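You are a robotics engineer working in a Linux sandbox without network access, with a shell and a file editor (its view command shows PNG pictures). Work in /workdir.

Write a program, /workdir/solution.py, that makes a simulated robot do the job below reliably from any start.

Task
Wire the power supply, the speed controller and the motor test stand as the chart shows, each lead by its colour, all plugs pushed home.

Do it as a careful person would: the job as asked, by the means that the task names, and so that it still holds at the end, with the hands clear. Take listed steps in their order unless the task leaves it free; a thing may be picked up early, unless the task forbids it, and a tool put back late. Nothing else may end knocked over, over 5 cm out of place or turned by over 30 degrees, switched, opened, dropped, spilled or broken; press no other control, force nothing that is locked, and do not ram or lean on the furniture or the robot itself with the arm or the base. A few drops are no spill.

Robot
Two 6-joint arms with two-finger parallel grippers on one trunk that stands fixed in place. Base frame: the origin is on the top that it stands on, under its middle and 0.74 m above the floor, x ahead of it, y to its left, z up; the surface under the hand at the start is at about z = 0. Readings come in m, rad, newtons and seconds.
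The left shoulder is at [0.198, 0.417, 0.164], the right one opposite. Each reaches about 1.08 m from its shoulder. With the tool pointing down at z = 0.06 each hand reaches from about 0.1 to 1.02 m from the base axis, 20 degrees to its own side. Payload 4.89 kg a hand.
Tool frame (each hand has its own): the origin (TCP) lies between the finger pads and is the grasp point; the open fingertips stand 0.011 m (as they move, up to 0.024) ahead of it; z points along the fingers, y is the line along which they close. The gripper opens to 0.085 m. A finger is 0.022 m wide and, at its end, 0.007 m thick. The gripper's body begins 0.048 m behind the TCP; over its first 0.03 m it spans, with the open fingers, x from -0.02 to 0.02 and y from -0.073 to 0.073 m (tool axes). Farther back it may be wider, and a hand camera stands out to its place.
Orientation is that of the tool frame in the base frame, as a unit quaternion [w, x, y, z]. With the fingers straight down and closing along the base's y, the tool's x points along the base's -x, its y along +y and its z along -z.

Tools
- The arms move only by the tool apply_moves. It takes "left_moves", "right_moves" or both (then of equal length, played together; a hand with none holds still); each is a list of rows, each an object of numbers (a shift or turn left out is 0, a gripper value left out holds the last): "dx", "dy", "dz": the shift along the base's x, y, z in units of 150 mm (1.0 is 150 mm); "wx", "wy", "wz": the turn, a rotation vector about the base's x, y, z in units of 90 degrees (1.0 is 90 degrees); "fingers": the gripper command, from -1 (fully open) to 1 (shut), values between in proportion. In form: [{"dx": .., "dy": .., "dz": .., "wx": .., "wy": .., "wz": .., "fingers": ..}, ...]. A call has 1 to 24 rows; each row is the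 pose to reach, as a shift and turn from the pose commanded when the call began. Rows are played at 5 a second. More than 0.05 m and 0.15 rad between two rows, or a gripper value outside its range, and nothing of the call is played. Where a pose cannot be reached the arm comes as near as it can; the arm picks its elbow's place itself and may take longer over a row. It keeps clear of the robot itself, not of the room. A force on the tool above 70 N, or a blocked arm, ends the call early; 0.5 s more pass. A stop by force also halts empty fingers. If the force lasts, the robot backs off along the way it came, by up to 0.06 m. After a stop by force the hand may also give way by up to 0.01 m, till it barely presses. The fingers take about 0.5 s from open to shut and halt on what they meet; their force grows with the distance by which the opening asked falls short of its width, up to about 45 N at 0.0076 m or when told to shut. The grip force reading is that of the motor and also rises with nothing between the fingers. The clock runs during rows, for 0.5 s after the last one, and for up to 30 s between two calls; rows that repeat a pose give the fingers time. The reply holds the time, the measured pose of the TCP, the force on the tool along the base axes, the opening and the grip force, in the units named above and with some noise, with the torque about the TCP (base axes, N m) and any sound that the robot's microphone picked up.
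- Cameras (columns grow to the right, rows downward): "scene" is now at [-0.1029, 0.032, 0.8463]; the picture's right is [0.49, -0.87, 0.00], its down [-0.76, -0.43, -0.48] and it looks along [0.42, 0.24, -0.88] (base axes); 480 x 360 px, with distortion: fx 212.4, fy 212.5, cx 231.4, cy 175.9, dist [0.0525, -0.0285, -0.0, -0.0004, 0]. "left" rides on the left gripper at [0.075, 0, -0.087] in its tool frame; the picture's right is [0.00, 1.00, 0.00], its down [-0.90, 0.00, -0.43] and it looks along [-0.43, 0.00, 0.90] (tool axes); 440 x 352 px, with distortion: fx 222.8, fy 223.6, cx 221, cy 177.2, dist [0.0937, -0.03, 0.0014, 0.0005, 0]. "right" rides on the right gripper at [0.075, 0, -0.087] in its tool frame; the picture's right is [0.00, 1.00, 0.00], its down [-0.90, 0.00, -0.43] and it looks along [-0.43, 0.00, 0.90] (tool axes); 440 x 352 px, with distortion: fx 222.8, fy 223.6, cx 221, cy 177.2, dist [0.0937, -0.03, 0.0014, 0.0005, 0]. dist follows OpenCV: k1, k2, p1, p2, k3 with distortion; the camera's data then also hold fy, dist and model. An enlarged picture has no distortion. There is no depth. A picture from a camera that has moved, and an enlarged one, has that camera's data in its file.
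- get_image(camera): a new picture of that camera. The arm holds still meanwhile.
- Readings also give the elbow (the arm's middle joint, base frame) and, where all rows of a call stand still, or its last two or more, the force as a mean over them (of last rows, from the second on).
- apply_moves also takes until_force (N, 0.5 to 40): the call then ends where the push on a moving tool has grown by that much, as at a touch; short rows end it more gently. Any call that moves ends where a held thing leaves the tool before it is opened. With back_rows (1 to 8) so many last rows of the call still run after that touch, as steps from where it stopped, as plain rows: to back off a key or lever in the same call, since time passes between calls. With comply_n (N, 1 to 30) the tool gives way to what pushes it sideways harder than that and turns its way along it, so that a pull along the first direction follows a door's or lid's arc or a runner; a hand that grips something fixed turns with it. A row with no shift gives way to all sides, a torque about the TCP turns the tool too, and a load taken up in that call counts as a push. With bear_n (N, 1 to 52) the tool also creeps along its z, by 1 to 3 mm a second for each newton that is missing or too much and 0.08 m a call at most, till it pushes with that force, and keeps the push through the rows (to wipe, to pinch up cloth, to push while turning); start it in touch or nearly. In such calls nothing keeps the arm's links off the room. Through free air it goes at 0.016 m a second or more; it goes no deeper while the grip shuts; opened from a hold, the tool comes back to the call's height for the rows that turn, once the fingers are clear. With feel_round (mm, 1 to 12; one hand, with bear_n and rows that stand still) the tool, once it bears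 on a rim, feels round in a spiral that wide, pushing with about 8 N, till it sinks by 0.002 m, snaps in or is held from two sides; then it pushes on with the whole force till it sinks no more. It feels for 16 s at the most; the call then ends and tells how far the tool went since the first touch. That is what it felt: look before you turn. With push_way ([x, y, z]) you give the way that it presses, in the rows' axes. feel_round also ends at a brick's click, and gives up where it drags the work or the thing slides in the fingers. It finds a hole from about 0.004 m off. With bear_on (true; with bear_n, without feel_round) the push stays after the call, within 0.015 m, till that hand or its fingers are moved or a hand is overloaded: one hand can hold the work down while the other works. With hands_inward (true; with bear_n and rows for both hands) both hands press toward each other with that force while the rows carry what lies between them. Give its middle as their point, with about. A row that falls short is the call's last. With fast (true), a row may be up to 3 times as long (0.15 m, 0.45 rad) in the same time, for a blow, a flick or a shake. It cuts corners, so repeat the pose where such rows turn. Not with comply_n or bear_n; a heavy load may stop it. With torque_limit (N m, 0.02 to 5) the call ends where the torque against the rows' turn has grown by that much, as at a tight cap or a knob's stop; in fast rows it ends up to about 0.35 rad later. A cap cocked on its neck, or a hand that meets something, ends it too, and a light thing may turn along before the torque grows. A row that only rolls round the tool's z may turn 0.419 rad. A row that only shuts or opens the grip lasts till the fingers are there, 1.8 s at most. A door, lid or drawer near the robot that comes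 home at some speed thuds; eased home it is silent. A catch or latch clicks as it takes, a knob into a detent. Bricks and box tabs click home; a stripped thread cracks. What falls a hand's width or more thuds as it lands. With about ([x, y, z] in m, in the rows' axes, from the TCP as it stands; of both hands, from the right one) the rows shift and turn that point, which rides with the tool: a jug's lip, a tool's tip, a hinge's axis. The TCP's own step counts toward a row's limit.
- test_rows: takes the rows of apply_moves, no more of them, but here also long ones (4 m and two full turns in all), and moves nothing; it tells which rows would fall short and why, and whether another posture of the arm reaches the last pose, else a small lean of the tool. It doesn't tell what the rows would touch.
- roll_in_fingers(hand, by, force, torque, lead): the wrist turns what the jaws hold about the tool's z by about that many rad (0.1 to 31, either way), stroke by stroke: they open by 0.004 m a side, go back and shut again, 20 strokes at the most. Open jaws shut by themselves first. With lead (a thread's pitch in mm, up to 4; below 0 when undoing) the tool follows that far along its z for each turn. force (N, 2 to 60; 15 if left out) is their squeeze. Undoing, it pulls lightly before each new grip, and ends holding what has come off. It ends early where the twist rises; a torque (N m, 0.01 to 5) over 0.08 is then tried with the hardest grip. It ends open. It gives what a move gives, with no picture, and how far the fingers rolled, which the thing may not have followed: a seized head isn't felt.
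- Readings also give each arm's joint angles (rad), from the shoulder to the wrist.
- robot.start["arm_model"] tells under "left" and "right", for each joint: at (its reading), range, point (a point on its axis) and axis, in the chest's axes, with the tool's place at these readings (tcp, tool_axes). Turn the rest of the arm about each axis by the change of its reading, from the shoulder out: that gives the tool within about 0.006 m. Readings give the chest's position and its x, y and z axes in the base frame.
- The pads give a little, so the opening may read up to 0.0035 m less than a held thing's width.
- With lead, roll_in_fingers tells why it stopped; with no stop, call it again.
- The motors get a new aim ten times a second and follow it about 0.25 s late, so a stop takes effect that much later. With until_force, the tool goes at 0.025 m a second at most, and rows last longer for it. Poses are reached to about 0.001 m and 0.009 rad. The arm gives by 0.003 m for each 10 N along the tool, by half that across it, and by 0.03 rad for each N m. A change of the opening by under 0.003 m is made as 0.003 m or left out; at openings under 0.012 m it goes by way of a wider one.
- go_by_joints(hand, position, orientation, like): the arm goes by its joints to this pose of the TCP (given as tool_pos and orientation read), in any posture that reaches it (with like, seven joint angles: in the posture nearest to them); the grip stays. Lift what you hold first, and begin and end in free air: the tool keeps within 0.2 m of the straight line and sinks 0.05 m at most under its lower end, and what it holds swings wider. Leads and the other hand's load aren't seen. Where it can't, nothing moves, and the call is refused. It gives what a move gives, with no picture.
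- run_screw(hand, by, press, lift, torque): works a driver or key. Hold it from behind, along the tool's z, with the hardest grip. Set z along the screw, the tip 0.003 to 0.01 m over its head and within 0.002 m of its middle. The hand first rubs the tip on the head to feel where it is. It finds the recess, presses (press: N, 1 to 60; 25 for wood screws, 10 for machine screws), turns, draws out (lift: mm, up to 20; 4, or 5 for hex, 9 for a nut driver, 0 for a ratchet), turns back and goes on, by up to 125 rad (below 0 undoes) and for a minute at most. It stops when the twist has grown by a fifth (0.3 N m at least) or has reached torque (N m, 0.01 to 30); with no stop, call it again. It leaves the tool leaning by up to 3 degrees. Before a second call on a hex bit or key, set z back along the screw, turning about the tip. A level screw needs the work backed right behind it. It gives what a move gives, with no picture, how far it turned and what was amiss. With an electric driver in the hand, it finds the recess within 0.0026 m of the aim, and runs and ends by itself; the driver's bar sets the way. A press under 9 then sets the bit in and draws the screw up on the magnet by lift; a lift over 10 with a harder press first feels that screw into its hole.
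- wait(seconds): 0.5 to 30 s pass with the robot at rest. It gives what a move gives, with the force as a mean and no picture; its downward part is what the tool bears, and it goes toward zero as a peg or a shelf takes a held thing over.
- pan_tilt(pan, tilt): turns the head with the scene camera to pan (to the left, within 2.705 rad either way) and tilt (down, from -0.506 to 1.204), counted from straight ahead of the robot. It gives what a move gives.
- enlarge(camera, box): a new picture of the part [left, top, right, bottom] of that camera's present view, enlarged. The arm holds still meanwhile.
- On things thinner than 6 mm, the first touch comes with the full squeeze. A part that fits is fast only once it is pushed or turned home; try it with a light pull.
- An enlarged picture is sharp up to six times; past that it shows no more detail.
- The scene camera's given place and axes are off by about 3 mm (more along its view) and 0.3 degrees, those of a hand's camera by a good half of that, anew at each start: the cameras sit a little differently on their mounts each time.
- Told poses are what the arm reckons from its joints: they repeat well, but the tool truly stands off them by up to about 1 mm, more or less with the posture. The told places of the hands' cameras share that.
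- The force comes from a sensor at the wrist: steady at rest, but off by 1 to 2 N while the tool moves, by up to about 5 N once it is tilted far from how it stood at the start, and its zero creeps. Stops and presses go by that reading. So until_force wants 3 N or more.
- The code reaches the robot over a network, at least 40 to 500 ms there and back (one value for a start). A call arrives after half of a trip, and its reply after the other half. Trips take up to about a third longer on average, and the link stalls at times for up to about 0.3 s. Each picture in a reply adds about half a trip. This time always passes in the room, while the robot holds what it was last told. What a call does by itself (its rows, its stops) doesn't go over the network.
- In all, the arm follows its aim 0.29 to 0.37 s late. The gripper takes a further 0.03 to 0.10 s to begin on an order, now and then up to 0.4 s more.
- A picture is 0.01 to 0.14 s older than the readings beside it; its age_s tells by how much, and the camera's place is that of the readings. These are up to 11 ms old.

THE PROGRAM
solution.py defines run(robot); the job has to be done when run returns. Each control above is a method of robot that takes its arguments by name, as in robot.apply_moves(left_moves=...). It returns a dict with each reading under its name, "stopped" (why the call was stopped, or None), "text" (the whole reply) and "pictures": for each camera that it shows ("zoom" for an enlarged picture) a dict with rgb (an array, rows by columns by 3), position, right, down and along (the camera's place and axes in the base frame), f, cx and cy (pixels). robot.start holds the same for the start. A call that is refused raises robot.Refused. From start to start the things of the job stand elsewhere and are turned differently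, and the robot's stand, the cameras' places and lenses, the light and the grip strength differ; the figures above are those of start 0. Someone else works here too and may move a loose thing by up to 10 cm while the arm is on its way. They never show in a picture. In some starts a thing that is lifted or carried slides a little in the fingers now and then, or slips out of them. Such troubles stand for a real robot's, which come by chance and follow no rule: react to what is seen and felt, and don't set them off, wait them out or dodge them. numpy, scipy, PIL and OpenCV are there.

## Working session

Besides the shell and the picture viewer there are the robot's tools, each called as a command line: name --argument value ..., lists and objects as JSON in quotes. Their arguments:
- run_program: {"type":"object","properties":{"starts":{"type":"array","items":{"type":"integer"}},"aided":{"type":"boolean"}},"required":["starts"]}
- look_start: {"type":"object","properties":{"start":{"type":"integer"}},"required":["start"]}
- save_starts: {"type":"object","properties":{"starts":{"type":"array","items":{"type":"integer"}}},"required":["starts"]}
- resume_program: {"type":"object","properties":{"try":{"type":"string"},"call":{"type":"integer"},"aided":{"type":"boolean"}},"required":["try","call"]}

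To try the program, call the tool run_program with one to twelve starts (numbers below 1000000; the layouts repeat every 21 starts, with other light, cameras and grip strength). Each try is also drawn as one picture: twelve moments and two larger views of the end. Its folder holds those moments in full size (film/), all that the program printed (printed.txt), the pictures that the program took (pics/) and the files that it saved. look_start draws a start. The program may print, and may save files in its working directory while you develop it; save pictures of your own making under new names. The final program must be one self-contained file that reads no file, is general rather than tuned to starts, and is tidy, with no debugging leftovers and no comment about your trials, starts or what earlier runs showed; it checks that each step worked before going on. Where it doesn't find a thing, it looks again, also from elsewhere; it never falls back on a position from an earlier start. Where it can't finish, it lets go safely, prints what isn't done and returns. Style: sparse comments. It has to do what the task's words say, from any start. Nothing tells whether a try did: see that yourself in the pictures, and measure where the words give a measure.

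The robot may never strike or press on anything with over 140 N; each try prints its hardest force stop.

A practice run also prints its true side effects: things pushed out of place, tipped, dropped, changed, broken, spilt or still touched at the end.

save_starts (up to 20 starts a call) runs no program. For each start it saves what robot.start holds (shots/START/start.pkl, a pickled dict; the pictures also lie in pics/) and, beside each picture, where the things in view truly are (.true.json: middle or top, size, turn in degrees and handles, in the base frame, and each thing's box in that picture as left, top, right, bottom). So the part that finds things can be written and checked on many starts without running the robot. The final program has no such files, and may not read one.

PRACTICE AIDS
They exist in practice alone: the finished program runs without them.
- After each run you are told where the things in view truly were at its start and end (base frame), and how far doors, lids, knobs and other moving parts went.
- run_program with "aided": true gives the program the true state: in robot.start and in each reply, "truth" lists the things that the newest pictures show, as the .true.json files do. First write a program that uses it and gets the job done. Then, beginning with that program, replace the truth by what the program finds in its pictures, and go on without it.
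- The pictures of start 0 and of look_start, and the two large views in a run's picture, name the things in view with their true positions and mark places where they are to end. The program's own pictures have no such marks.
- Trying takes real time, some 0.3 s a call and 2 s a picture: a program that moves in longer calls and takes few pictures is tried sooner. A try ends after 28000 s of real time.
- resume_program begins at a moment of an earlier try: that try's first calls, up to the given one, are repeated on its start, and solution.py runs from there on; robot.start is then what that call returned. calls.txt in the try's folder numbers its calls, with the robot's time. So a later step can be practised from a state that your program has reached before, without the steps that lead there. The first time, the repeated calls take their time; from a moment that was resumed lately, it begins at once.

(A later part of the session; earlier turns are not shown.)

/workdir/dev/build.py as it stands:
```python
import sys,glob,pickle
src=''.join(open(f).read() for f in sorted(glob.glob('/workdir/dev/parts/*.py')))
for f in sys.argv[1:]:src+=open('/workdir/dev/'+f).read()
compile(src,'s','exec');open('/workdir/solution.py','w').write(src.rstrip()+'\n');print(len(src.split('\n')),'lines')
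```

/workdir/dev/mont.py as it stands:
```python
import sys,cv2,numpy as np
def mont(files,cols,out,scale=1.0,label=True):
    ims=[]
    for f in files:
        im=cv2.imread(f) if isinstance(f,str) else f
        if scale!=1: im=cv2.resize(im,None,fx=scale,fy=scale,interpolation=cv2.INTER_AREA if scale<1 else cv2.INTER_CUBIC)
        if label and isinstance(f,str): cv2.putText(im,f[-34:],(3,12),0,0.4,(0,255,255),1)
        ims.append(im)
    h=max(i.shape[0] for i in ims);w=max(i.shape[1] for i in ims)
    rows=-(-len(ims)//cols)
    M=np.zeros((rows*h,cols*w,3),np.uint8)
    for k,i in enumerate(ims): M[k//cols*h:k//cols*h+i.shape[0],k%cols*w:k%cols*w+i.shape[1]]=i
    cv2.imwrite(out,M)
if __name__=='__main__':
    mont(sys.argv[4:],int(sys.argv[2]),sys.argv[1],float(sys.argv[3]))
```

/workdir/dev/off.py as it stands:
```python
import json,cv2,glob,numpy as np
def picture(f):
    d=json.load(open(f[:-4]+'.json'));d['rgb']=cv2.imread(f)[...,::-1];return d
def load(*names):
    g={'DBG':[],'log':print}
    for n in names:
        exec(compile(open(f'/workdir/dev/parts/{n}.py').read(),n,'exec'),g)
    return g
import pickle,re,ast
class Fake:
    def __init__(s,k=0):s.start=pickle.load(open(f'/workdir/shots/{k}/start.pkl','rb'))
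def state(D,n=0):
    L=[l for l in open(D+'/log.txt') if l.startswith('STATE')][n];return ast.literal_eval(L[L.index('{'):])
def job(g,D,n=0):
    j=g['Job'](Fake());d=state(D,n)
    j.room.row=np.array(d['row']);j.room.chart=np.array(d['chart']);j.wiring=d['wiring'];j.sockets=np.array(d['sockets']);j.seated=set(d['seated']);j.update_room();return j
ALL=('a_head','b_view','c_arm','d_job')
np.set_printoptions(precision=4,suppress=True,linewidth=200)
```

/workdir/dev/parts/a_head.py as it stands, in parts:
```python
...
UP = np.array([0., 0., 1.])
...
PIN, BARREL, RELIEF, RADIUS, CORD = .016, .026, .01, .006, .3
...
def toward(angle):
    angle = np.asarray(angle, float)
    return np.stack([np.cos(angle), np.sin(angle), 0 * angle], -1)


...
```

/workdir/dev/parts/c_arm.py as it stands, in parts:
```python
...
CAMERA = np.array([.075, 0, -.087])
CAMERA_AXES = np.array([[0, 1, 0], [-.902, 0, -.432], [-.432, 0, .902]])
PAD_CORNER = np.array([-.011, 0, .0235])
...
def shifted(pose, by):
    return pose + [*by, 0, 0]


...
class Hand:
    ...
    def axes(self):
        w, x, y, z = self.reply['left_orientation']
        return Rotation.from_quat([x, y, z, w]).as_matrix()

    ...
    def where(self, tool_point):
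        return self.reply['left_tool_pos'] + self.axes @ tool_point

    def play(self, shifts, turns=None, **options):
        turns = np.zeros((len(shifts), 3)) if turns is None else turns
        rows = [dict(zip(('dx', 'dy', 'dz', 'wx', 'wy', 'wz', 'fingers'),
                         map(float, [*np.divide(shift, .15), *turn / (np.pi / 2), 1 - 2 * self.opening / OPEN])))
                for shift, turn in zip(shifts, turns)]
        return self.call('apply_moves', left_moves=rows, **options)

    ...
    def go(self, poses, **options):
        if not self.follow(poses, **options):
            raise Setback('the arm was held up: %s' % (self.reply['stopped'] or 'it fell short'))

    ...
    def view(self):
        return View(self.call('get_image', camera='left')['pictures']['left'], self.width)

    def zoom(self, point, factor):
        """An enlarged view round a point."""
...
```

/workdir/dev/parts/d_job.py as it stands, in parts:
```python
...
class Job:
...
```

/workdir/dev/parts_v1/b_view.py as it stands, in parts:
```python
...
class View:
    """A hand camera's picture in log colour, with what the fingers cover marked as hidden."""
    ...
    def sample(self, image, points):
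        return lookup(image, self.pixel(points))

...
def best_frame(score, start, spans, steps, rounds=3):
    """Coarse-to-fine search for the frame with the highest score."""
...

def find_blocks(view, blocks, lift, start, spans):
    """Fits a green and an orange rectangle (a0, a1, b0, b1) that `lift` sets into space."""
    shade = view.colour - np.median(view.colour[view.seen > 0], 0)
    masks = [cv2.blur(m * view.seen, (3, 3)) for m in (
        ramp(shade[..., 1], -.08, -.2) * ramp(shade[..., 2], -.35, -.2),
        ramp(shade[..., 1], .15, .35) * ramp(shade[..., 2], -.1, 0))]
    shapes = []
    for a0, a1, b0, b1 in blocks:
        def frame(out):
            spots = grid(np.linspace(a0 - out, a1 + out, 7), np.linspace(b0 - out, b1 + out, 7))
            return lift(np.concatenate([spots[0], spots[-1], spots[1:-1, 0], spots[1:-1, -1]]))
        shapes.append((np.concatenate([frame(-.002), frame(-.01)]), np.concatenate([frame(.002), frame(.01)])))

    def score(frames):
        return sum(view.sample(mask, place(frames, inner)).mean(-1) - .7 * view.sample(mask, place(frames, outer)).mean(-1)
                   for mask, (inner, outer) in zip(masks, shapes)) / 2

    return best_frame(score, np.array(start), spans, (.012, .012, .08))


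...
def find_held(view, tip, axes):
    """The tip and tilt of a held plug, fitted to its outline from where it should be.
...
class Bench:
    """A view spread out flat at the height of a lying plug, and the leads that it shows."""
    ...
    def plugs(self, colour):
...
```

View /tmp/m.png

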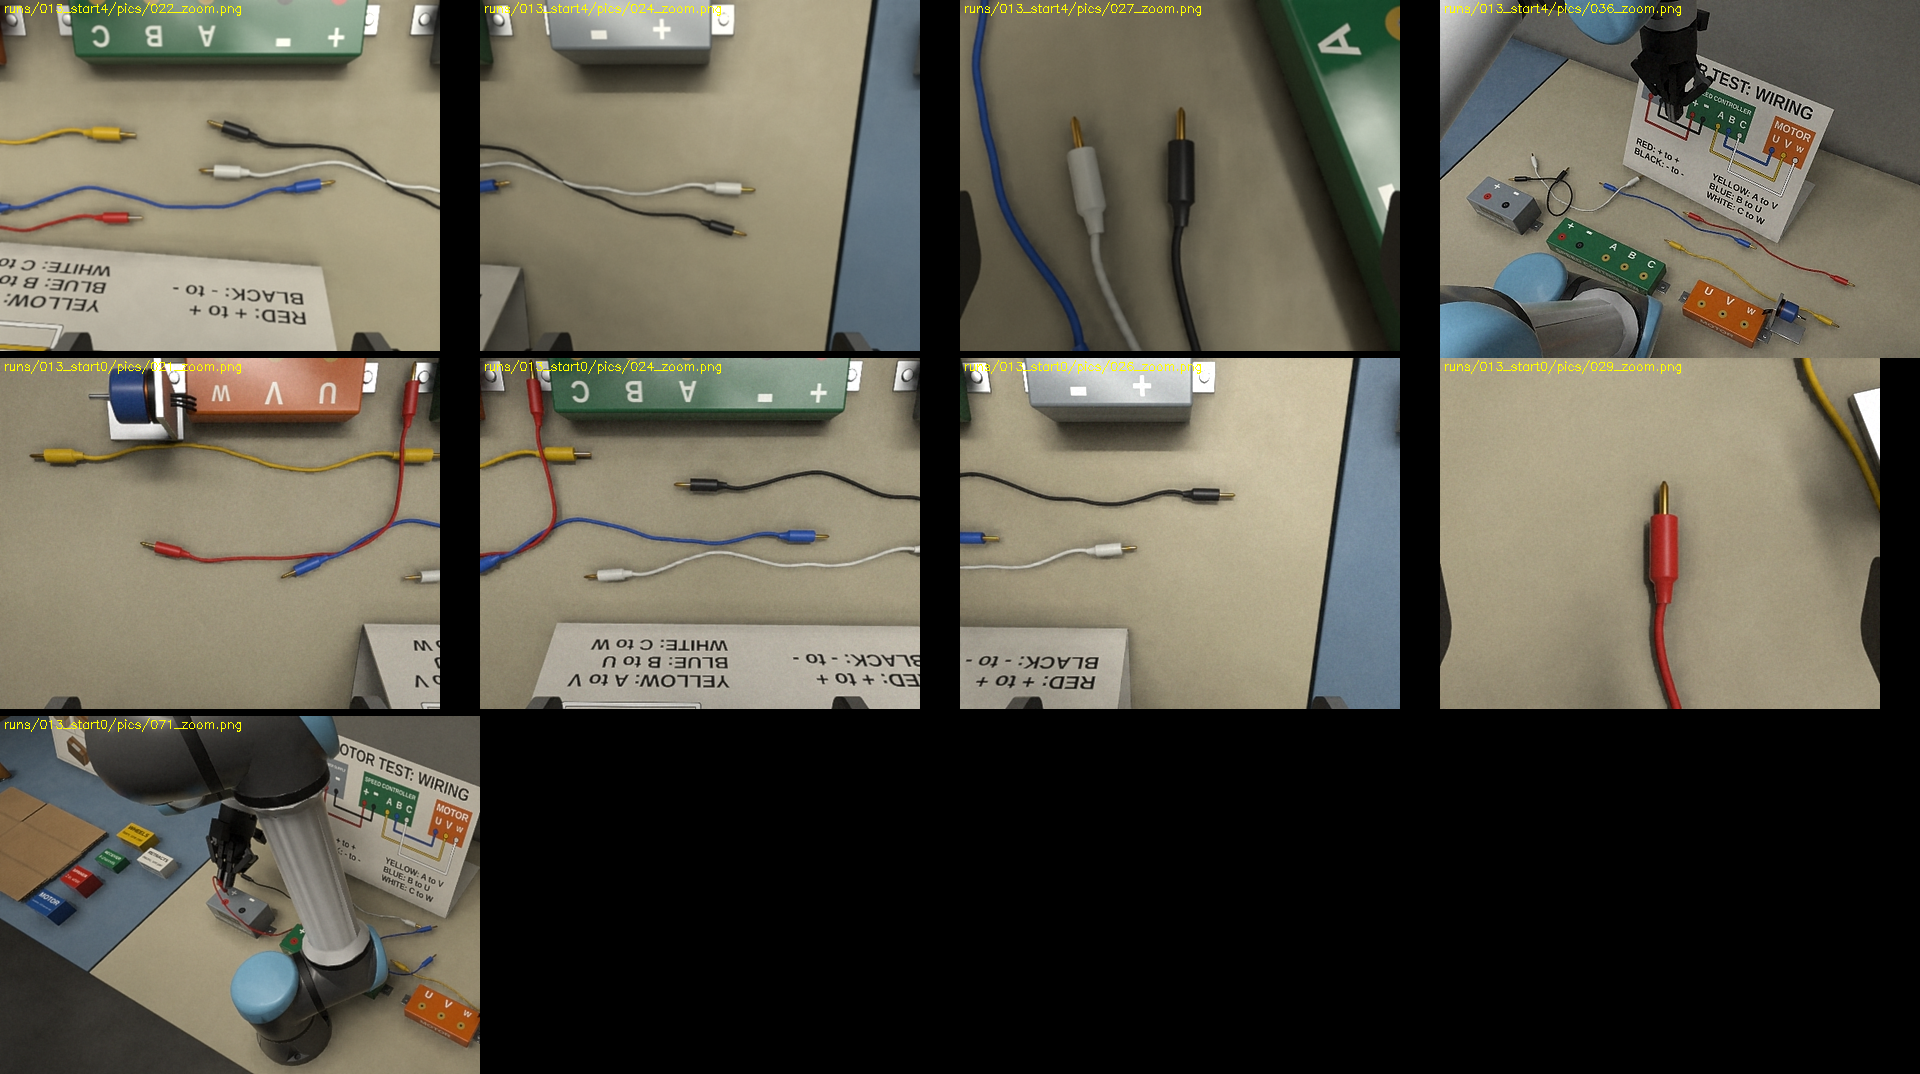

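View /workdir/runs/013_start4/film.png

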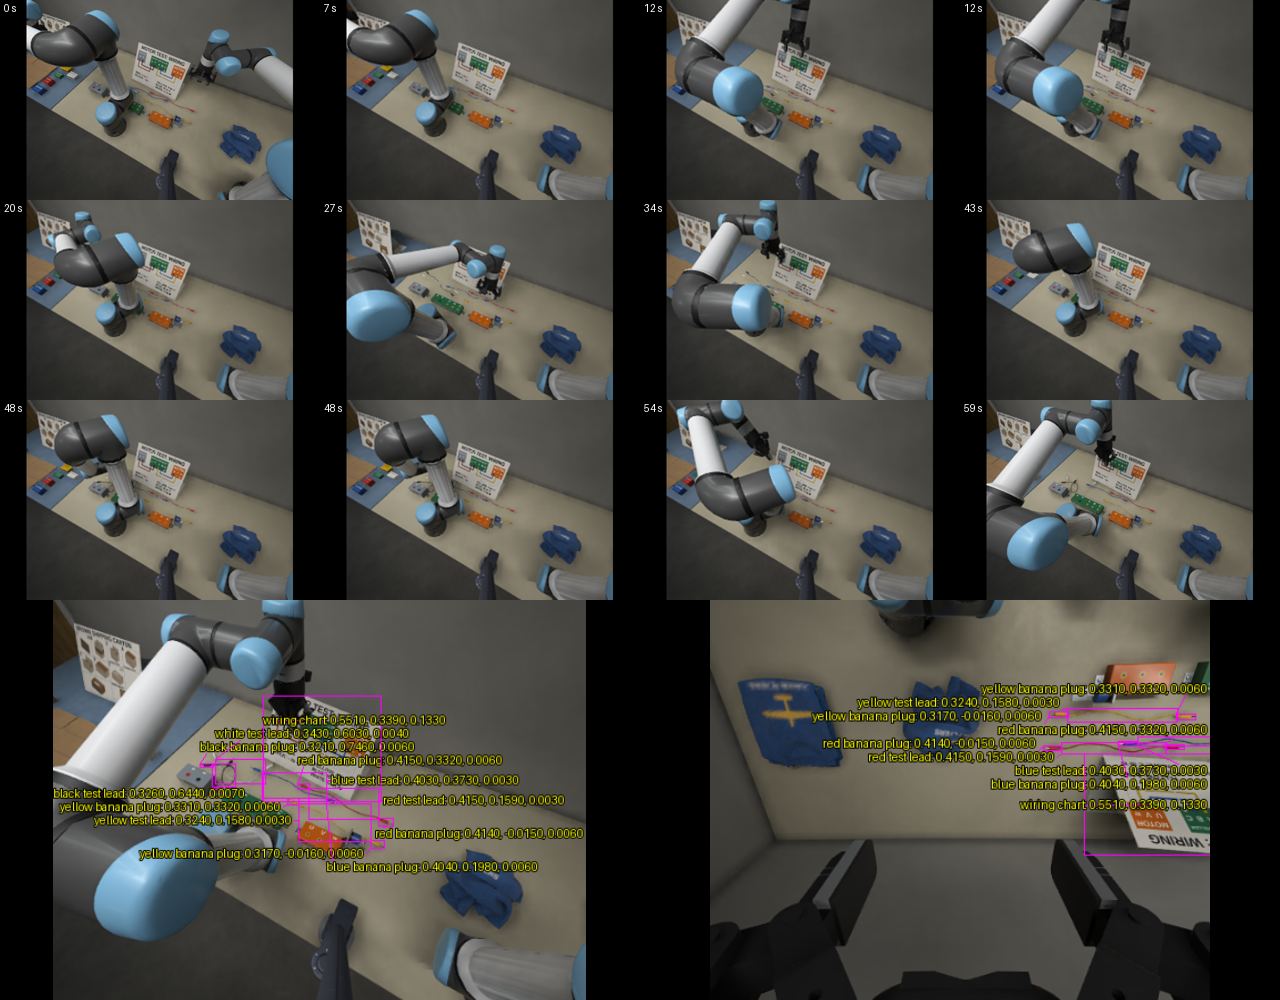

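```bash
cd /workdir/dev; cat > x5.py <<'E'
def run(robot):
    j=Job(robot);h=j.hand;h.opening=.0235
    h.zoom(h.where(PAD_CORNER),2.5)
    for o in (.016,.0125,.0095,.005,0):
        h.opening=o;h.play(np.zeros((2,3)));h.zoom(h.where(PAD_CORNER),2.5)
    h.go([shifted(h.pose,.03*UP)],step=.015);h.zoom(h.where(PAD_CORNER),2.5)
E
python3 build.py hook.py x5.py
```

```text
973 lines
```

resume_program --try "013_start4" --call 23 --aided true

```text
start 4: the program ran to its end; ended at 61 s after 13 calls; force stops 0; side effects: black lead b is still touched; picture: runs/014_start4/film.png
truly, at the start (base frame, m): red test lead middle [0.415, 0.159, 0.003]; red banana plug middle [0.415, 0.332, 0.006], turned 1.0 degrees; red banana plug middle [0.414, -0.015, 0.006], turned 120.0 degrees; black test lead middle [0.377, 0.62, 0.003]; black banana plug middle [0.428, 0.786, 0.006], turned -15.0 degrees; black banana plug middle [0.327, 0.453, 0.006], turned -14.0 degrees; yellow test lead middle [0.324, 0.158, 0.003]; yellow banana plug middle [0.331, 0.332, 0.006], turned -1.0 degrees; yellow banana plug middle [0.317, -0.016, 0.006], turned 173.0 degrees; blue test lead middle [0.396, 0.364, 0.003]; blue banana plug middle [0.382, 0.536, 0.006], turned 11.0 degrees; blue banana plug middle [0.406, 0.191, 0.006], turned 82.0 degrees; white test lead middle [0.376, 0.619, 0.003]; white banana plug middle [0.385, 0.792, 0.006], turned -2.0 degrees; white banana plug middle [0.368, 0.445, 0.006], turned -1.0 degrees; retract box middle [0.255, 1.005, 0.016], turned -90.0 degrees
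truly, at the end (base frame, m): red test lead middle [0.415, 0.159, 0.003]; red banana plug middle [0.415, 0.332, 0.006], turned 1.0 degrees; red banana plug middle [0.414, -0.015, 0.006], turned 120.0 degrees; black test lead middle [0.38, 0.617, 0.012]; black banana plug middle [0.429, 0.783, 0.006], turned -13.0 degrees; black banana plug middle [0.328, 0.453, 0.036], turned 144.0 degrees; yellow test lead middle [0.324, 0.158, 0.003]; yellow banana plug middle [0.331, 0.332, 0.006], turned -1.0 degrees; yellow banana plug middle [0.317, -0.016, 0.006], turned 173.0 degrees; blue test lead middle [0.396, 0.364, 0.003]; blue banana plug middle [0.382, 0.536, 0.006], turned 11.0 degrees; blue banana plug middle [0.406, 0.191, 0.006], turned 82.0 degrees; white test lead middle [0.374, 0.617, 0.003]; white banana plug middle [0.385, 0.792, 0.006], turned -4.0 degrees; white banana plug middle [0.367, 0.442, 0.006], turned 47.0 degrees; wiring chart middle [0.55, 0.339, 0.133], turned -95.0 degrees
```

```bash
cd /workdir; cut -c1-200 runs/014_start4/log.txt; python3 dev/mont.py /tmp/m.png 4 1 $(ls runs/014_start4/pics/*zoom.png | tail -7)
```

```text
  1 run enlarge 1s 
  2 run mv2 3s t49.4 p[0.3329 0.4702 0.0248] 254/45 j6 0.25 F[ 0.5 -0.5  2.1] T[ 0.07 -0.05 -0.01] w0.0156 g0  
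  3 run enlarge 2s 
  4 run mv2 6s t51.5 p[0.3329 0.4702 0.0248] 254/45 j6 0.25 F[-0.3 -0.9  1.3] T[ 0.12 -0.05 -0.01] w0.0120 g6  
  5 run enlarge 1s 
  6 run mv2 4s t53.7 p[0.3329 0.4702 0.0248] 254/45 j6 0.25 F[ 0.  -0.7  1.3] T[ 0.08 -0.05  0.  ] w0.0120 g17  
  7 run enlarge 1s 
  8 run mv2 4s t55.9 p[0.3329 0.4702 0.0248] 254/45 j6 0.25 F[-0.2 -0.9  1.1] T[ 0.09 -0.04 -0.01] w0.0120 g38  
  9 run enlarge 2s 
 10 run mv2 3s t57.8 p[0.3329 0.4702 0.0248] 254/45 j6 0.25 F[-0.5 -0.8  1.2] T[ 0.1  -0.07  0.03] w0.0120 g39  
 11 run enlarge 1s 
 12 run mv4 7s t60.1 p[0.3328 0.4701 0.0547] 254/45 j6 0.25 F[-0.8 -1.4  0.4] T[ 0.1  -0.11  0.04] w0.0120 g39  
 13 run enlarge 2s 
```

View /tmp/m.png

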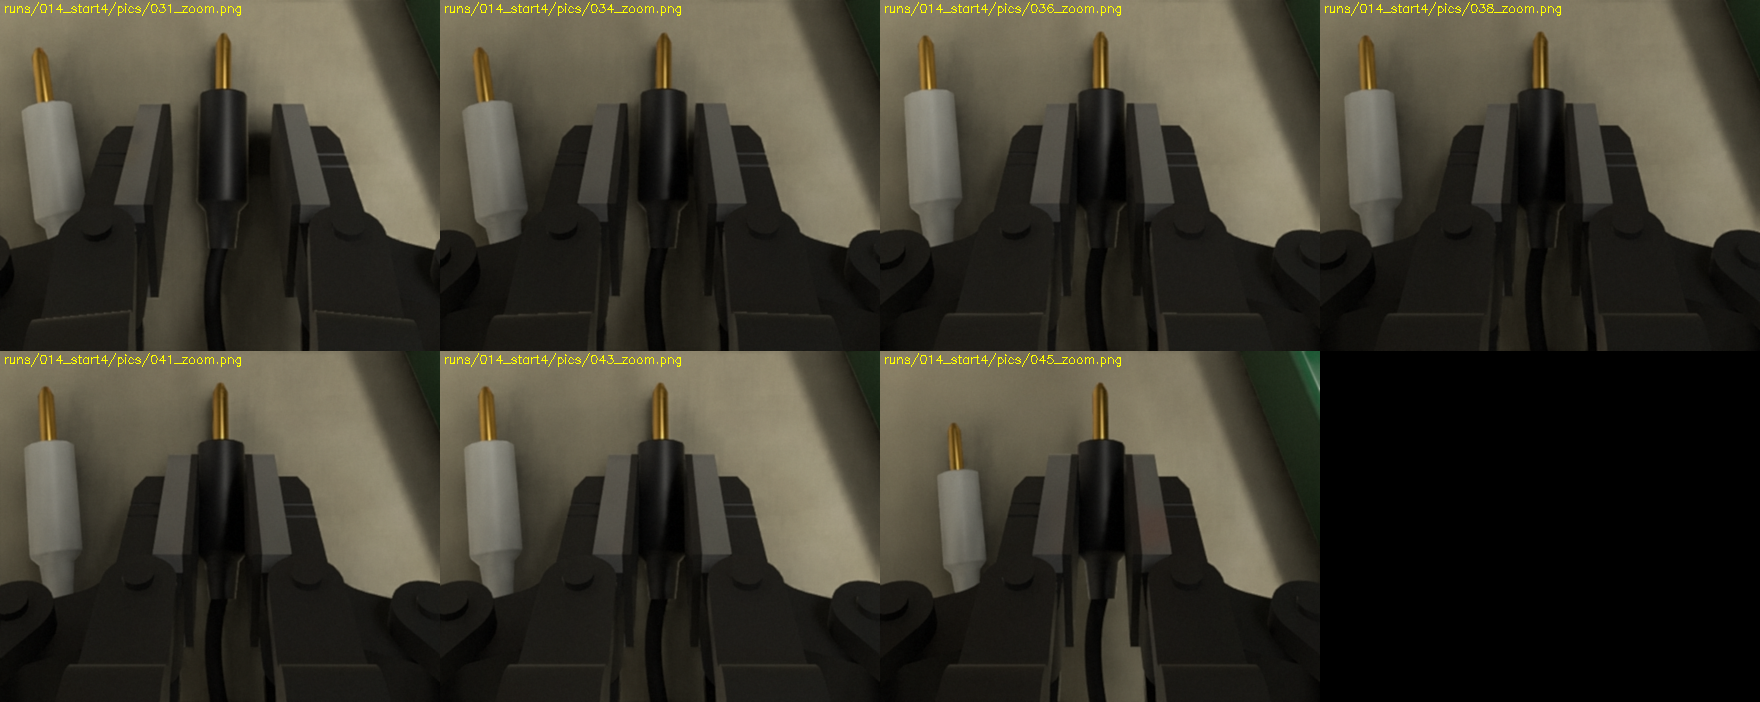

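```bash
cd /workdir; python3 - <<'E'
import cv2,numpy as np,glob,sys
sys.path.insert(0,'dev')
from mont import mont
ims=[]
for D in ['013_start0','013_start4','013_start7','013_start10','011_start3']:
    for f in sorted(glob.glob('runs/'+D+'/pics/*_left.png'))[:3]:
        im=cv2.imread(f)[170:352,40:400];ims.append(cv2.resize(im,None,fx=1.7,fy=1.7,interpolation=cv2.INTER_CUBIC))
mont(ims,3,'/tmp/m.png')
E
```

```text
(no output)
```

View /tmp/m.png

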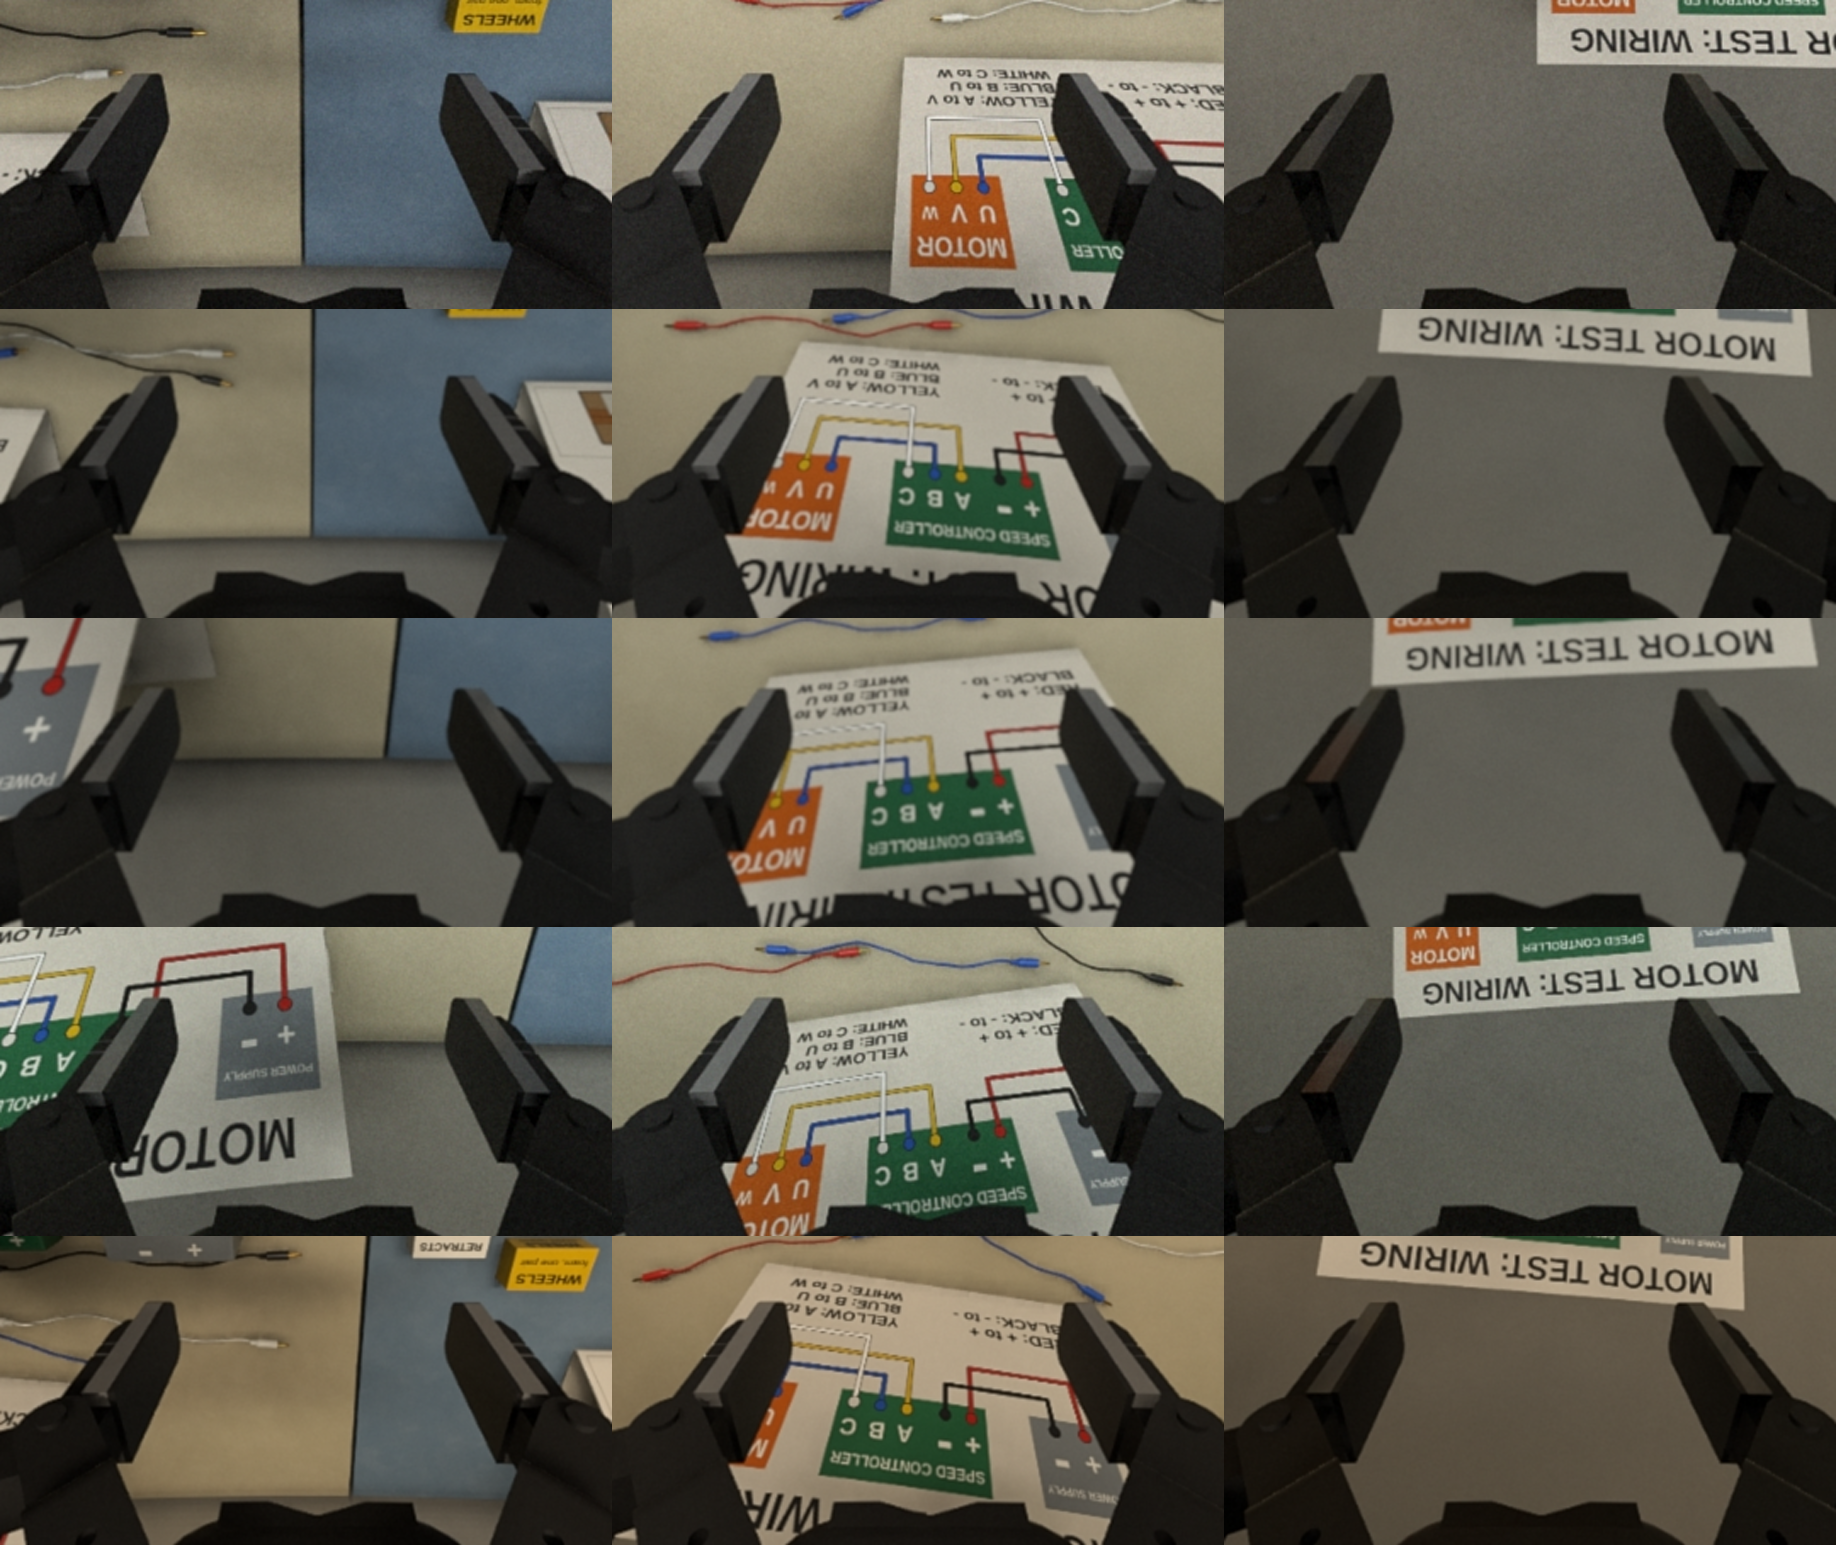

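```bash
cd /workdir/dev; cat > t_mount.py <<'E'
from off import *
g=load(*ALL);globals().update(g)
def find_mount(view, tool, axes):
    """How far the camera truly sits from its told place, in the tool frame, by the outline of the open pads."""
    edges = (((.011, .0435, .011), (.011, .0485, .011), (0, 0, 1)),
             ((.009, .0425, .011), (-.009, .0425, .011), (0, -1, 0)),
             ((-.011, .0425, .008), (-.011, .0425, -.022), (0, -1, 0)))
    outline = np.concatenate([np.linspace([*a, *n], [*b, *n], 8) * [1, s, 1, 1, s, 1] for a, b, n in edges for s in (-1, 1)])
    light = cv2.GaussianBlur(view.colour[..., 0], (0, 0), .6)

    def score(offsets):
        inside, outside = (np.exp(view.sample(light, tool + (outline[:, :3] + s * .0005 * outline[:, 3:] - offsets[:, None]) @ axes.T)) for s in (-1, 1))
        return np.sqrt(np.maximum(outside - inside, 0)).mean(1)
    return best_frame(score, np.zeros(3), (.006,) * 3, (.001,) * 3)
CA=CAMERA_AXES/np.linalg.norm(CAMERA_AXES,axis=1)[:,None]
def f(p):
    v=View(picture(p));axes=v.axes.T@CA;pos=v.eye-axes@CAMERA;o,s=find_mount(v,pos,axes);return np.r_[o*1e3,s]
A=np.array([f(f'../shots/{k}/pics/000_left.png') for k in range(40)]);print(A.round(1)[:12].T,A.mean(0),A.std(0),A[:,3].min())
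for D in ['013_start0','013_start4','013_start7','013_start10','011_start3','005_start1']:
    print(D,[f(p).round(1).tolist() for p in sorted(glob.glob('../runs/'+D+'/pics/*_left.png'))[:3]])
s=pickle.load(open('../shots/0/start.pkl','rb'));p=s['pictures']['left'];w,x,y,z=s['left_orientation'];R=Rotation.from_quat([x,y,z,w]).as_matrix()
print(R.T@(np.array(p['position'])-s['left_tool_pos']),np.array([p[k] for k in('right','down','along')])@R)
E
python3 t_mount.py
```

```text
[[ 0.1  0.2  1.2 -0.3 -0.8  1.2  0.9 -0.7 -0.2  1.6  0.6  1.9]
 [ 1.2  0.8  0.7 -1.2 -0.2  1.7  0.7 -1.7  1.3 -0.3 -0.9  1.1]
 [ 4.   0.8  2.3  0.4 -1.4  4.7  1.1  0.7  1.4 -2.1  1.6 -3.7]
 [ 5.7  4.1  5.8  5.4  5.4  4.8  5.9  4.   4.3  4.9  6.   6.4]] [0.8472 0.4444 0.4889 5.5764] [1.4317 1.1499 1.9337 0.7321] 4.0447821617126465
013_start0 [[0.1, 1.2, 4.0, 5.7], [0.6, 1.3, 3.4, 6.5], [-1.2, 1.2, 2.1, 5.9]]
013_start4 [[-0.8, -0.2, -1.4, 5.4], [0.7, -0.2, -0.3, 6.5], [-0.8, -0.2, -1.4, 5.2]]
013_start7 [[-0.7, -1.7, 0.7, 4.0], [0.4, -1.6, 1.8, 6.1], [0.3, -1.7, 1.6, 5.3]]
013_start10 [[0.6, -0.9, 1.6, 6.0], [0.4, -0.9, 2.2, 6.5], [0.6, -1.0, 2.1, 5.8]]
011_start3 [[-0.3, -1.2, 0.4, 5.4], [0.6, -1.1, 0.1, 5.9], [-0.1, -1.3, 1.0, 5.3]]
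005_start1 [[0.2, 0.8, 0.8, 4.1], [2.2, 5.2, 2.0, 1.4], [2.6, 4.0, -1.9, 1.2]]
[ 0.0747 -0.0003 -0.0877] [[-0.0001  1.     -0.0015]
 [-0.9017 -0.0008 -0.4323]
 [-0.4323  0.0014  0.9017]]
```

```bash
cd /workdir/dev; cat > t_mount.py <<'E'
from off import *
g=load(*ALL);globals().update(g)
def find_mount(view, tool, axes):
    edges = (((.011, .0435, .011), (.011, .0485, .011), (0, 0, 1)),
             ((.011, .0495, .009), (.011, .0495, .001), (0, 1, 0)),
             ((.009, .0425, .011), (-.009, .0425, .011), (0, -1, 0)),
             ((-.011, .0425, .008), (-.011, .0425, -.022), (0, -1, 0)))
    outline = np.concatenate([np.linspace([*a, *n], [*b, *n], 8) * [1, s, 1, 1, s, 1] for a, b, n in edges for s in (-1, 1)])
    light = cv2.GaussianBlur(np.exp(view.colour[..., 0]), (0, 0), .6)

    def score(offsets):
        inside, outside = (view.sample(light, tool + (outline[:, :3] + s * .0005 * outline[:, 3:] - offsets[:, None]) @ axes.T) for s in (-1, 1))
        return np.sqrt(np.maximum(outside - inside, 0)).mean(1)
    return best_frame(score, np.zeros(3), (.007,) * 3, (.001,) * 3)
def f(k,ps):
    s=pickle.load(open(f'../shots/{k}/start.pkl','rb'));p=dict(s['pictures']['left']);w,x,y,z=s['left_orientation'];R=Rotation.from_quat([x,y,z,w]).as_matrix()
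    if ps:p['rgb']=np.mean([picture(q)['rgb'] for q in ps],0)
    o,sc=find_mount(View(p),np.array(s['left_tool_pos']),R);return np.r_[o*1e3,sc]
A=np.array([f(k,[]) for k in range(40)]);print(A.mean(0),A.std(0),A[:,3].min())
for D in sorted(glob.glob('../runs/008_*')):
    k=int(D.split('start')[1]);F=sorted(glob.glob(D+'/pics/*_left.png'))
    print(k,[f(k,p).round(1).tolist() for p in (F[:1],F[1:2],F[2:3],F[:3],F[3:])])
E
python3 t_mount.py
```

```text
[0.1944 0.6194 1.425  5.1737] [1.5343 1.2143 1.8551 0.7749] 3.345635175704956
0 [[0.3, 1.4, 4.9, 5.2], [0.3, 1.4, 4.8, 6.1], [-0.2, 1.4, 3.4, 5.5], [0.3, 1.4, 4.8, 5.7], [0.3, 1.4, 4.7, 5.4]]
10 [[-0.8, 0.0, 2.6, 5.8], [-0.6, -0.1, 2.9, 6.1], [-0.7, -0.1, 2.7, 6.2], [-0.7, -0.1, 2.7, 6.1], [-0.8, -0.1, 2.8, 5.8]]
11 [[3.2, 0.9, -3.0, 6.0], [3.8, 1.0, -1.4, 6.5], [3.8, 0.8, -1.3, 6.5], [3.9, 0.9, -1.4, 6.3], [3.7, 0.9, -2.3, 5.9]]
12 [[-3.0, -0.1, 0.6, 5.6], [-2.3, -0.1, 1.8, 6.2], [-2.1, -0.1, 1.9, 6.3], [-2.1, -0.1, 1.9, 5.9], [-2.1, -0.2, 1.8, 6.1]]
14 [[1.7, 2.0, 0.2, 4.9], [1.6, 2.1, 0.1, 6.0], [2.0, 2.1, 0.2, 5.7], [1.8, 2.0, 0.2, 5.6], [1.7, 2.1, 0.0, 5.8]]
19 [[0.6, 1.1, 4.0, 4.2], [0.6, 1.1, 4.0, 5.7], [0.7, 1.2, 4.0, 5.2], [0.7, 1.1, 4.0, 5.2], [0.7, 1.1, 4.0, 5.3]]
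2 [[0.0, 1.4, 3.8, 5.4], [0.0, 1.4, 3.8, 6.1], [0.1, 1.4, 3.9, 6.4], [0.1, 1.4, 3.8, 6.1], [0.1, 1.4, 3.7, 5.3]]
3 [[-0.9, -0.2, 1.6, 4.9], [-0.9, -0.3, 2.0, 5.5], [-0.8, -0.3, 1.9, 6.4], [-0.8, -0.2, 1.7, 5.7], [-0.8, -0.1, 1.4, 5.4]]
4 [[-0.1, -0.9, -0.8, 4.8], [0.7, -0.8, 0.6, 5.8], [1.0, -0.9, 0.3, 5.9], [0.9, -0.9, 0.6, 5.5], [0.8, -0.9, 0.3, 5.3]]
5 [[0.8, 1.0, 5.3, 4.3], [0.7, 1.1, 5.4, 5.5], [1.0, 1.0, 5.1, 5.8], [0.9, 1.0, 5.2, 5.3], [0.8, 1.1, 5.4, 5.3]]
7 [[-0.7, -0.9, 1.8, 3.3], [-0.1, -0.9, 2.2, 5.8], [0.1, -0.9, 2.3, 5.8], [0.0, -0.9, 2.3, 5.1], [0.0, -0.9, 2.3, 5.4]]
8 [[-1.2, 1.1, 2.1, 4.1], [-0.2, 1.0, 2.8, 5.1], [-0.4, 1.0, 2.8, 4.7], [-1.1, 1.0, 2.4, 4.7], [-0.4, 0.9, 3.3, 5.4]]
```

```bash
cd /workdir/dev; python3 - <<'E'
from off import *
from scipy.spatial.transform import Rotation
for k in (0,3,4,7,10,11):
    s=pickle.load(open(f'../shots/{k}/start.pkl','rb'));p=s['pictures']['left'];w,x,y,z=s['left_orientation'];R=Rotation.from_quat([x,y,z,w]).as_matrix()
    print(k,s['left_orientation'],s['left_tool_pos'],p['position'],(R.T@(np.array(p['position'])-s['left_tool_pos'])*1e3).round(1),(np.array([p[k] for k in('right','down','along')])@R).ravel())
for f in sorted(glob.glob('../runs/011_start3/pics/*_left.json'))+sorted(glob.glob('../runs/011_start3/pics/*_zoom.json'))[:5]:print(f[-14:],open(f).read()[:260])
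E
head -14 ../runs/011_start3/log.txt | cut -c1-120
```

```text
0 [0.0, 0.0, 1.0, 0.0] [0.2067, 0.9248, 0.2952] [0.132  0.9245 0.3829] [ 74.7  -0.3 -87.7] [-0.0001  1.     -0.0015 -0.9017 -0.0008 -0.4323 -0.4323  0.0014  0.9017]
3 [0.0, 0.0, 1.0, 0.001] [0.1579, 0.7989, 0.3264] [0.0826 0.7977 0.4146] [ 75.3  -1.  -88.2] [-0.0005  1.     -0.0001 -0.9025 -0.0005 -0.4307 -0.4307 -0.0001  0.9025]
4 [0.0, 0.0, 1.0, 0.0] [0.2078, 0.9134, 0.347] [0.1332 0.9141 0.4347] [ 74.6   0.7 -87.7] [-0.0005  1.     -0.0004 -0.9025 -0.0006 -0.4307 -0.4307  0.0001  0.9025]
7 [0.0, 0.0, 1.0, 0.001] [0.482, 0.6279, 0.2642] [0.4066 0.6273 0.3518] [ 75.4  -0.4 -87.6] [ 0.      1.      0.003  -0.9023  0.0014 -0.4311 -0.4311 -0.0027  0.9023]
10 [0.0, 0.0, 1.0, 0.0] [0.4627, 0.5045, 0.3302] [0.3869 0.5038 0.418 ] [ 75.8  -0.7 -87.8] [-0.0007  1.      0.0007 -0.9029 -0.0004 -0.43   -0.43   -0.0009  0.9029]
11 [0.0, 0.001, 1.0, 0.0] [0.4298, 0.4531, 0.2998] [0.3557 0.4534 0.3874] [ 74.1   0.2 -87.6] [ 0.0024  1.      0.0013 -0.9024  0.0028 -0.4309 -0.4309 -0.0001  0.9024]
/000_left.json {"position": [0.0826, 0.7977, 0.4146], "right": [0.0005, 1.0, 0.0021], "down": [0.9025, -0.0014, 0.4307], "along": [0.4307, 0.0017, -0.9025], "f": 222.8, "cx": 221.0, "cy": 177.2, "fy": 223.6, "dist": [0.0937, -0.03, 0.0014, 0.0005, 0], "model": "radial", "age
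/005_left.json {"position": [0.3593, 0.299, 0.5209], "right": [0.0006, 1.0, 0.0034], "down": [0.9953, -0.0009, 0.097], "along": [0.097, 0.0032, -0.9953], "f": 222.8, "cx": 221.0, "cy": 177.2, "fy": 223.6, "dist": [0.0937, -0.03, 0.0014, 0.0005, 0], "model": "radial", "age_s"
/008_left.json {"position": [0.2891, 0.2695, 0.4716], "right": [0.003, 1.0, -0.0022], "down": [0.6361, -0.0002, 0.7716], "along": [0.7716, -0.0037, -0.6361], "f": 222.8, "cx": 221.0, "cy": 177.2, "fy": 223.6, "dist": [0.0937, -0.03, 0.0014, 0.0005, 0], "model": "radial", "ag
/009_zoom.json {"position": [0.2891, 0.2695, 0.4716], "right": [0.003, 1.0, -0.0021], "down": [0.6362, -0.0002, 0.7715], "along": [0.7715, -0.0036, -0.6362], "f": 276.8, "cx": 207.9, "cy": 210.6, "age_s": 0.034}
/011_zoom.json {"position": [0.2641, 0.6581, 0.33], "right": [0.0057, 1.0, -0.002], "down": [0.9711, -0.0051, 0.2382], "along": [0.2382, -0.0033, -0.9712], "f": 431.9, "cx": 220.1, "cy": 330.5, "age_s": 0.029}
/014_zoom.json {"position": [0.2663, 0.3899, 0.3111], "right": [-0.0016, 1.0, 0.0022], "down": [0.9728, 0.001, 0.2316], "along": [0.2316, 0.0025, -0.9728], "f": 431.9, "cx": 220.1, "cy": 330.5, "age_s": 0.03}
/016_zoom.json {"position": [0.269, 0.1167, 0.3115], "right": [-0.0012, 1.0, 0.0013], "down": [0.9729, 0.0009, 0.2315], "along": [0.2315, 0.0015, -0.9729], "f": 433.8, "cx": 219.2, "cy": 331.9, "age_s": 0.042}
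/020_zoom.json {"position": [0.3387, 0.0694, 0.4014], "right": [0.0006, 1.0, 0.0015], "down": [0.9377, -0.001, 0.3475], "along": [0.3475, 0.0013, -0.9377], "f": 368.0, "cx": 220.9, "cy": 280.3, "age_s": 0.024}
  1 raise_arms<run mv6 4s t1.9 p[0.1582 0.7987 0.4206] 180/0 j6 -1.67 F[ 0.7 -0.2 -0.7] T[ 0.02  0.11 -0.01] w0.0853 g0 
  2 raise_arms<run mv0 8s t6.3 p[0.1582 0.7986 0.4204] 180/0 j6 -1.67 F[ 0.5 -0.4 -0.8] T[0.06 0.08 0.  ] w0.0853 g0  
  3 look_from<find_units mv16 7s t10.2 p[0.4005 0.3002 0.4124] 180/20 j6 -0.03 F[ 0.9 -0.5 -1.1] T[ 0.05  0.17 -0.01] w0
  4 find_units<run get_image 1s 
  5 look_from<study_chart mv8 5s t12.8 p[0.3942 0.2699 0.4234] 180/-25 j6 0.06 F[-0.8  0.2  0. ] T[-0.01 -0.07 -0.02] w0
  6 study_chart<run get_image 1s 
  7 study_chart<run enlarge 1s 
  8 look_from<find_sockets mv14 7s t16.9 p[0.3202 0.6586 0.2284] 180/12 j6 -1.00 F[ 0.4 -0.1 -0.8] T[ 0.    0.09 -0.01] 
  9 find_sockets<run enlarge 1s 
 10 look_from<find_sockets mv9 5s t19.6 p[0.3216 0.3914 0.2093] 180/12 j6 -0.34 F[ 1.   0.1 -0.7] T[-0.03  0.17  0.01] w
 11 find_sockets<run enlarge 1s 
 12 look_from<find_sockets mv9 5s t22.4 p[0.3244 0.118  0.2095] 180/12 j6 0.45 F[ 0.8 -0.1 -0.9] T[0.01 0.15 0.  ] w0.08
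 13 find_sockets<run enlarge 1s 
 14 run mv0 8s t27.3 p[0.3244 0.1181 0.2096] 180/12 j6 0.44 F[ 0.8 -0.3 -0.9] T[ 0.02  0.15 -0.01] w0.0853 g0  
```

```bash
cd /workdir/dev; python3 - <<'E'
def sub(f,a,b):
    s=open(f).read();assert s.count(a)==1,(f,a,s.count(a));open(f,'w').write(s.replace(a,b))
B='parts/b_view.py';C='parts/c_arm.py';D='parts/d_job.py'
sub(B,'''def find_blocks(''','''def find_mount(view, tool, axes):
    """How far the camera sits from where the view puts it, in the tool frame, by the open pads' outline."""
    edges = (((.011, .0435, .011), (.011, .0485, .011), (0, 0, 1)),
             ((.011, .0495, .009), (.011, .0495, .001), (0, 1, 0)),
             ((.009, .0425, .011), (-.009, .0425, .011), (0, -1, 0)),
             ((-.011, .0425, .008), (-.011, .0425, -.022), (0, -1, 0)))
    outline = np.concatenate([np.linspace([*a, *n], [*b, *n], 8) * [1, s, 1, 1, s, 1]
                              for a, b, n in edges for s in (-1, 1)])
    light = cv2.GaussianBlur(np.exp(view.colour[..., 0]), (0, 0), .6)

    def score(offsets):
        inside, outside = (view.sample(light, tool + (outline[:, :3] + s * outline[:, 3:] - offsets[:, None]) @ axes.T)
                           for s in (-.0005, .0005))
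        return np.sqrt(np.maximum(outside - inside, 0)).mean(1)

    return best_frame(score, np.zeros(3), (.007,) * 3, (.001,) * 3)[0]


def find_blocks(''')
E
cat > t_mount.py <<'E'
from off import *
g=load(*ALL);globals().update(g)
def mount(k,ps=()):
    s=pickle.load(open(f'../shots/{k}/start.pkl','rb'));p=dict(s['pictures']['left']);w,x,y,z=s['left_orientation'];R=Rotation.from_quat([x,y,z,w]).as_matrix()
    if ps:p['rgb']=np.mean([picture(q)['rgb'] for q in ps],0)
    told=np.array(p['position']);p['position']=s['left_tool_pos']+R@CAMERA
    return find_mount(View(p),np.array(s['left_tool_pos']),R),told-p['position']
if __name__=='__main__':
  A=np.array([np.concatenate(mount(k)) for k in range(40)])*1e3;print(A.mean(0),np.median(A,0),A.std(0),np.corrcoef(A.T).round(1))
  CA=CAMERA_AXES/np.linalg.norm(CAMERA_AXES,axis=1)[:,None]
  for D,n,c,T in [('011_start3','028','yellow',(.298,.311)),('013_start0','029','red',(.386,.062)),('013_start10','027','red',(.469,-.139)),('013_start7','026','red',(.376,-.191)),('010_start3','027','red',(.448,-.054)),('013_start4','027','black',(.327,.453))]:
    k=int(D.split('start')[1]);m,e=mount(k,sorted(glob.glob('../runs/'+D+'/pics/*_left.png'))[:3]);p=picture(f'../runs/{D}/pics/{n}_zoom.png');out=[]
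    for cal in (0,1):
        v=View(p)
        if cal:v.eye=v.eye-e+v.axes.T@CA@(m-np.median(A,0)[:3]/1e3)
        b=Bench(v,np.array(T)-.08,np.array(T)+.08,.0005);P=b.plugs(c)[0];u=toward(P.bearing);w=toward(P.bearing+np.pi/2)
        tip,fr,sc=find_held(v,P.front+PIN*u,np.array([u,-w,UP]))
        out.append('det %5.1f %5.1f  fit %5.1f %5.1f (%.2f, %s)'%((P.front[:2]-T)@u[:2]*1e3-10,(P.front[:2]-T)@w[:2]*1e3,(tip[:2]-T)@u[:2]*1e3-26,(tip[:2]-T)@w[:2]*1e3,sc,np.degrees(fr[2:]).round()))
    print(D,(m*1e3).round(1),' | '.join(out))
E
python3 t_mount.py
```

```text
[ 0.5833  0.4611  0.4444 -0.2845 -0.0976  0.7789] [ 0.5556  0.7222  0.5556 -0.4146  0.0251  0.8   ] [1.3372 1.1681 1.9728 0.6682 0.6098 0.1847] [[ 1.   0.1 -0.3  0.1 -0.1 -0.3]
 [ 0.1  1.   0.2  0.2 -0.  -0. ]
 [-0.3  0.2  1.  -0.1 -0.2  0. ]
 [ 0.1  0.2 -0.1  1.  -0.  -0.3]
 [-0.1 -0.  -0.2 -0.   1.  -0.2]
 [-0.3 -0.   0.  -0.3 -0.2  1. ]]
011_start3 [-0.4 -1.3  0.7] det   2.0  -0.7  fit   0.7  -0.0 (0.67, [ 1. -3.]) | det   1.4   0.7  fit  -0.3   0.6 (0.67, [ 2. -2.])
013_start0 [0.1 1.1 4. ] det   0.3   2.8  fit  -1.4   3.3 (0.67, [1. 0.]) | det   1.0   2.3  fit  -0.5   2.2 (0.68, [2. 1.])
013_start10 [ 0.  -0.8  2.1] det   2.9  -1.6  fit   1.4  -1.3 (0.65, [1. 0.]) | det   2.3   0.8  fit   0.7   0.7 (0.65, [2. 1.])
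013_start7 [ 0.1 -1.3  1.4] det   3.5  -2.0  fit   1.7  -1.8 (0.60, [ 2. -0.]) | det   2.5   0.5  fit   1.1   0.7 (0.60, [ 2. -0.])
010_start3 [-0.4 -1.3  0.7] det   4.8  -1.8  fit   3.3  -1.4 (0.68, [ 1. -0.]) | det   2.7   0.8  fit   1.1   0.5 (0.67, [1. 1.])
013_start4 [-0.6 -0.1 -1.6] det   0.9   0.2  fit  -0.4   0.7 (0.62, [2. 0.]) | det  -0.5   0.8  fit  -1.9   1.4 (0.62, [2. 0.])
```

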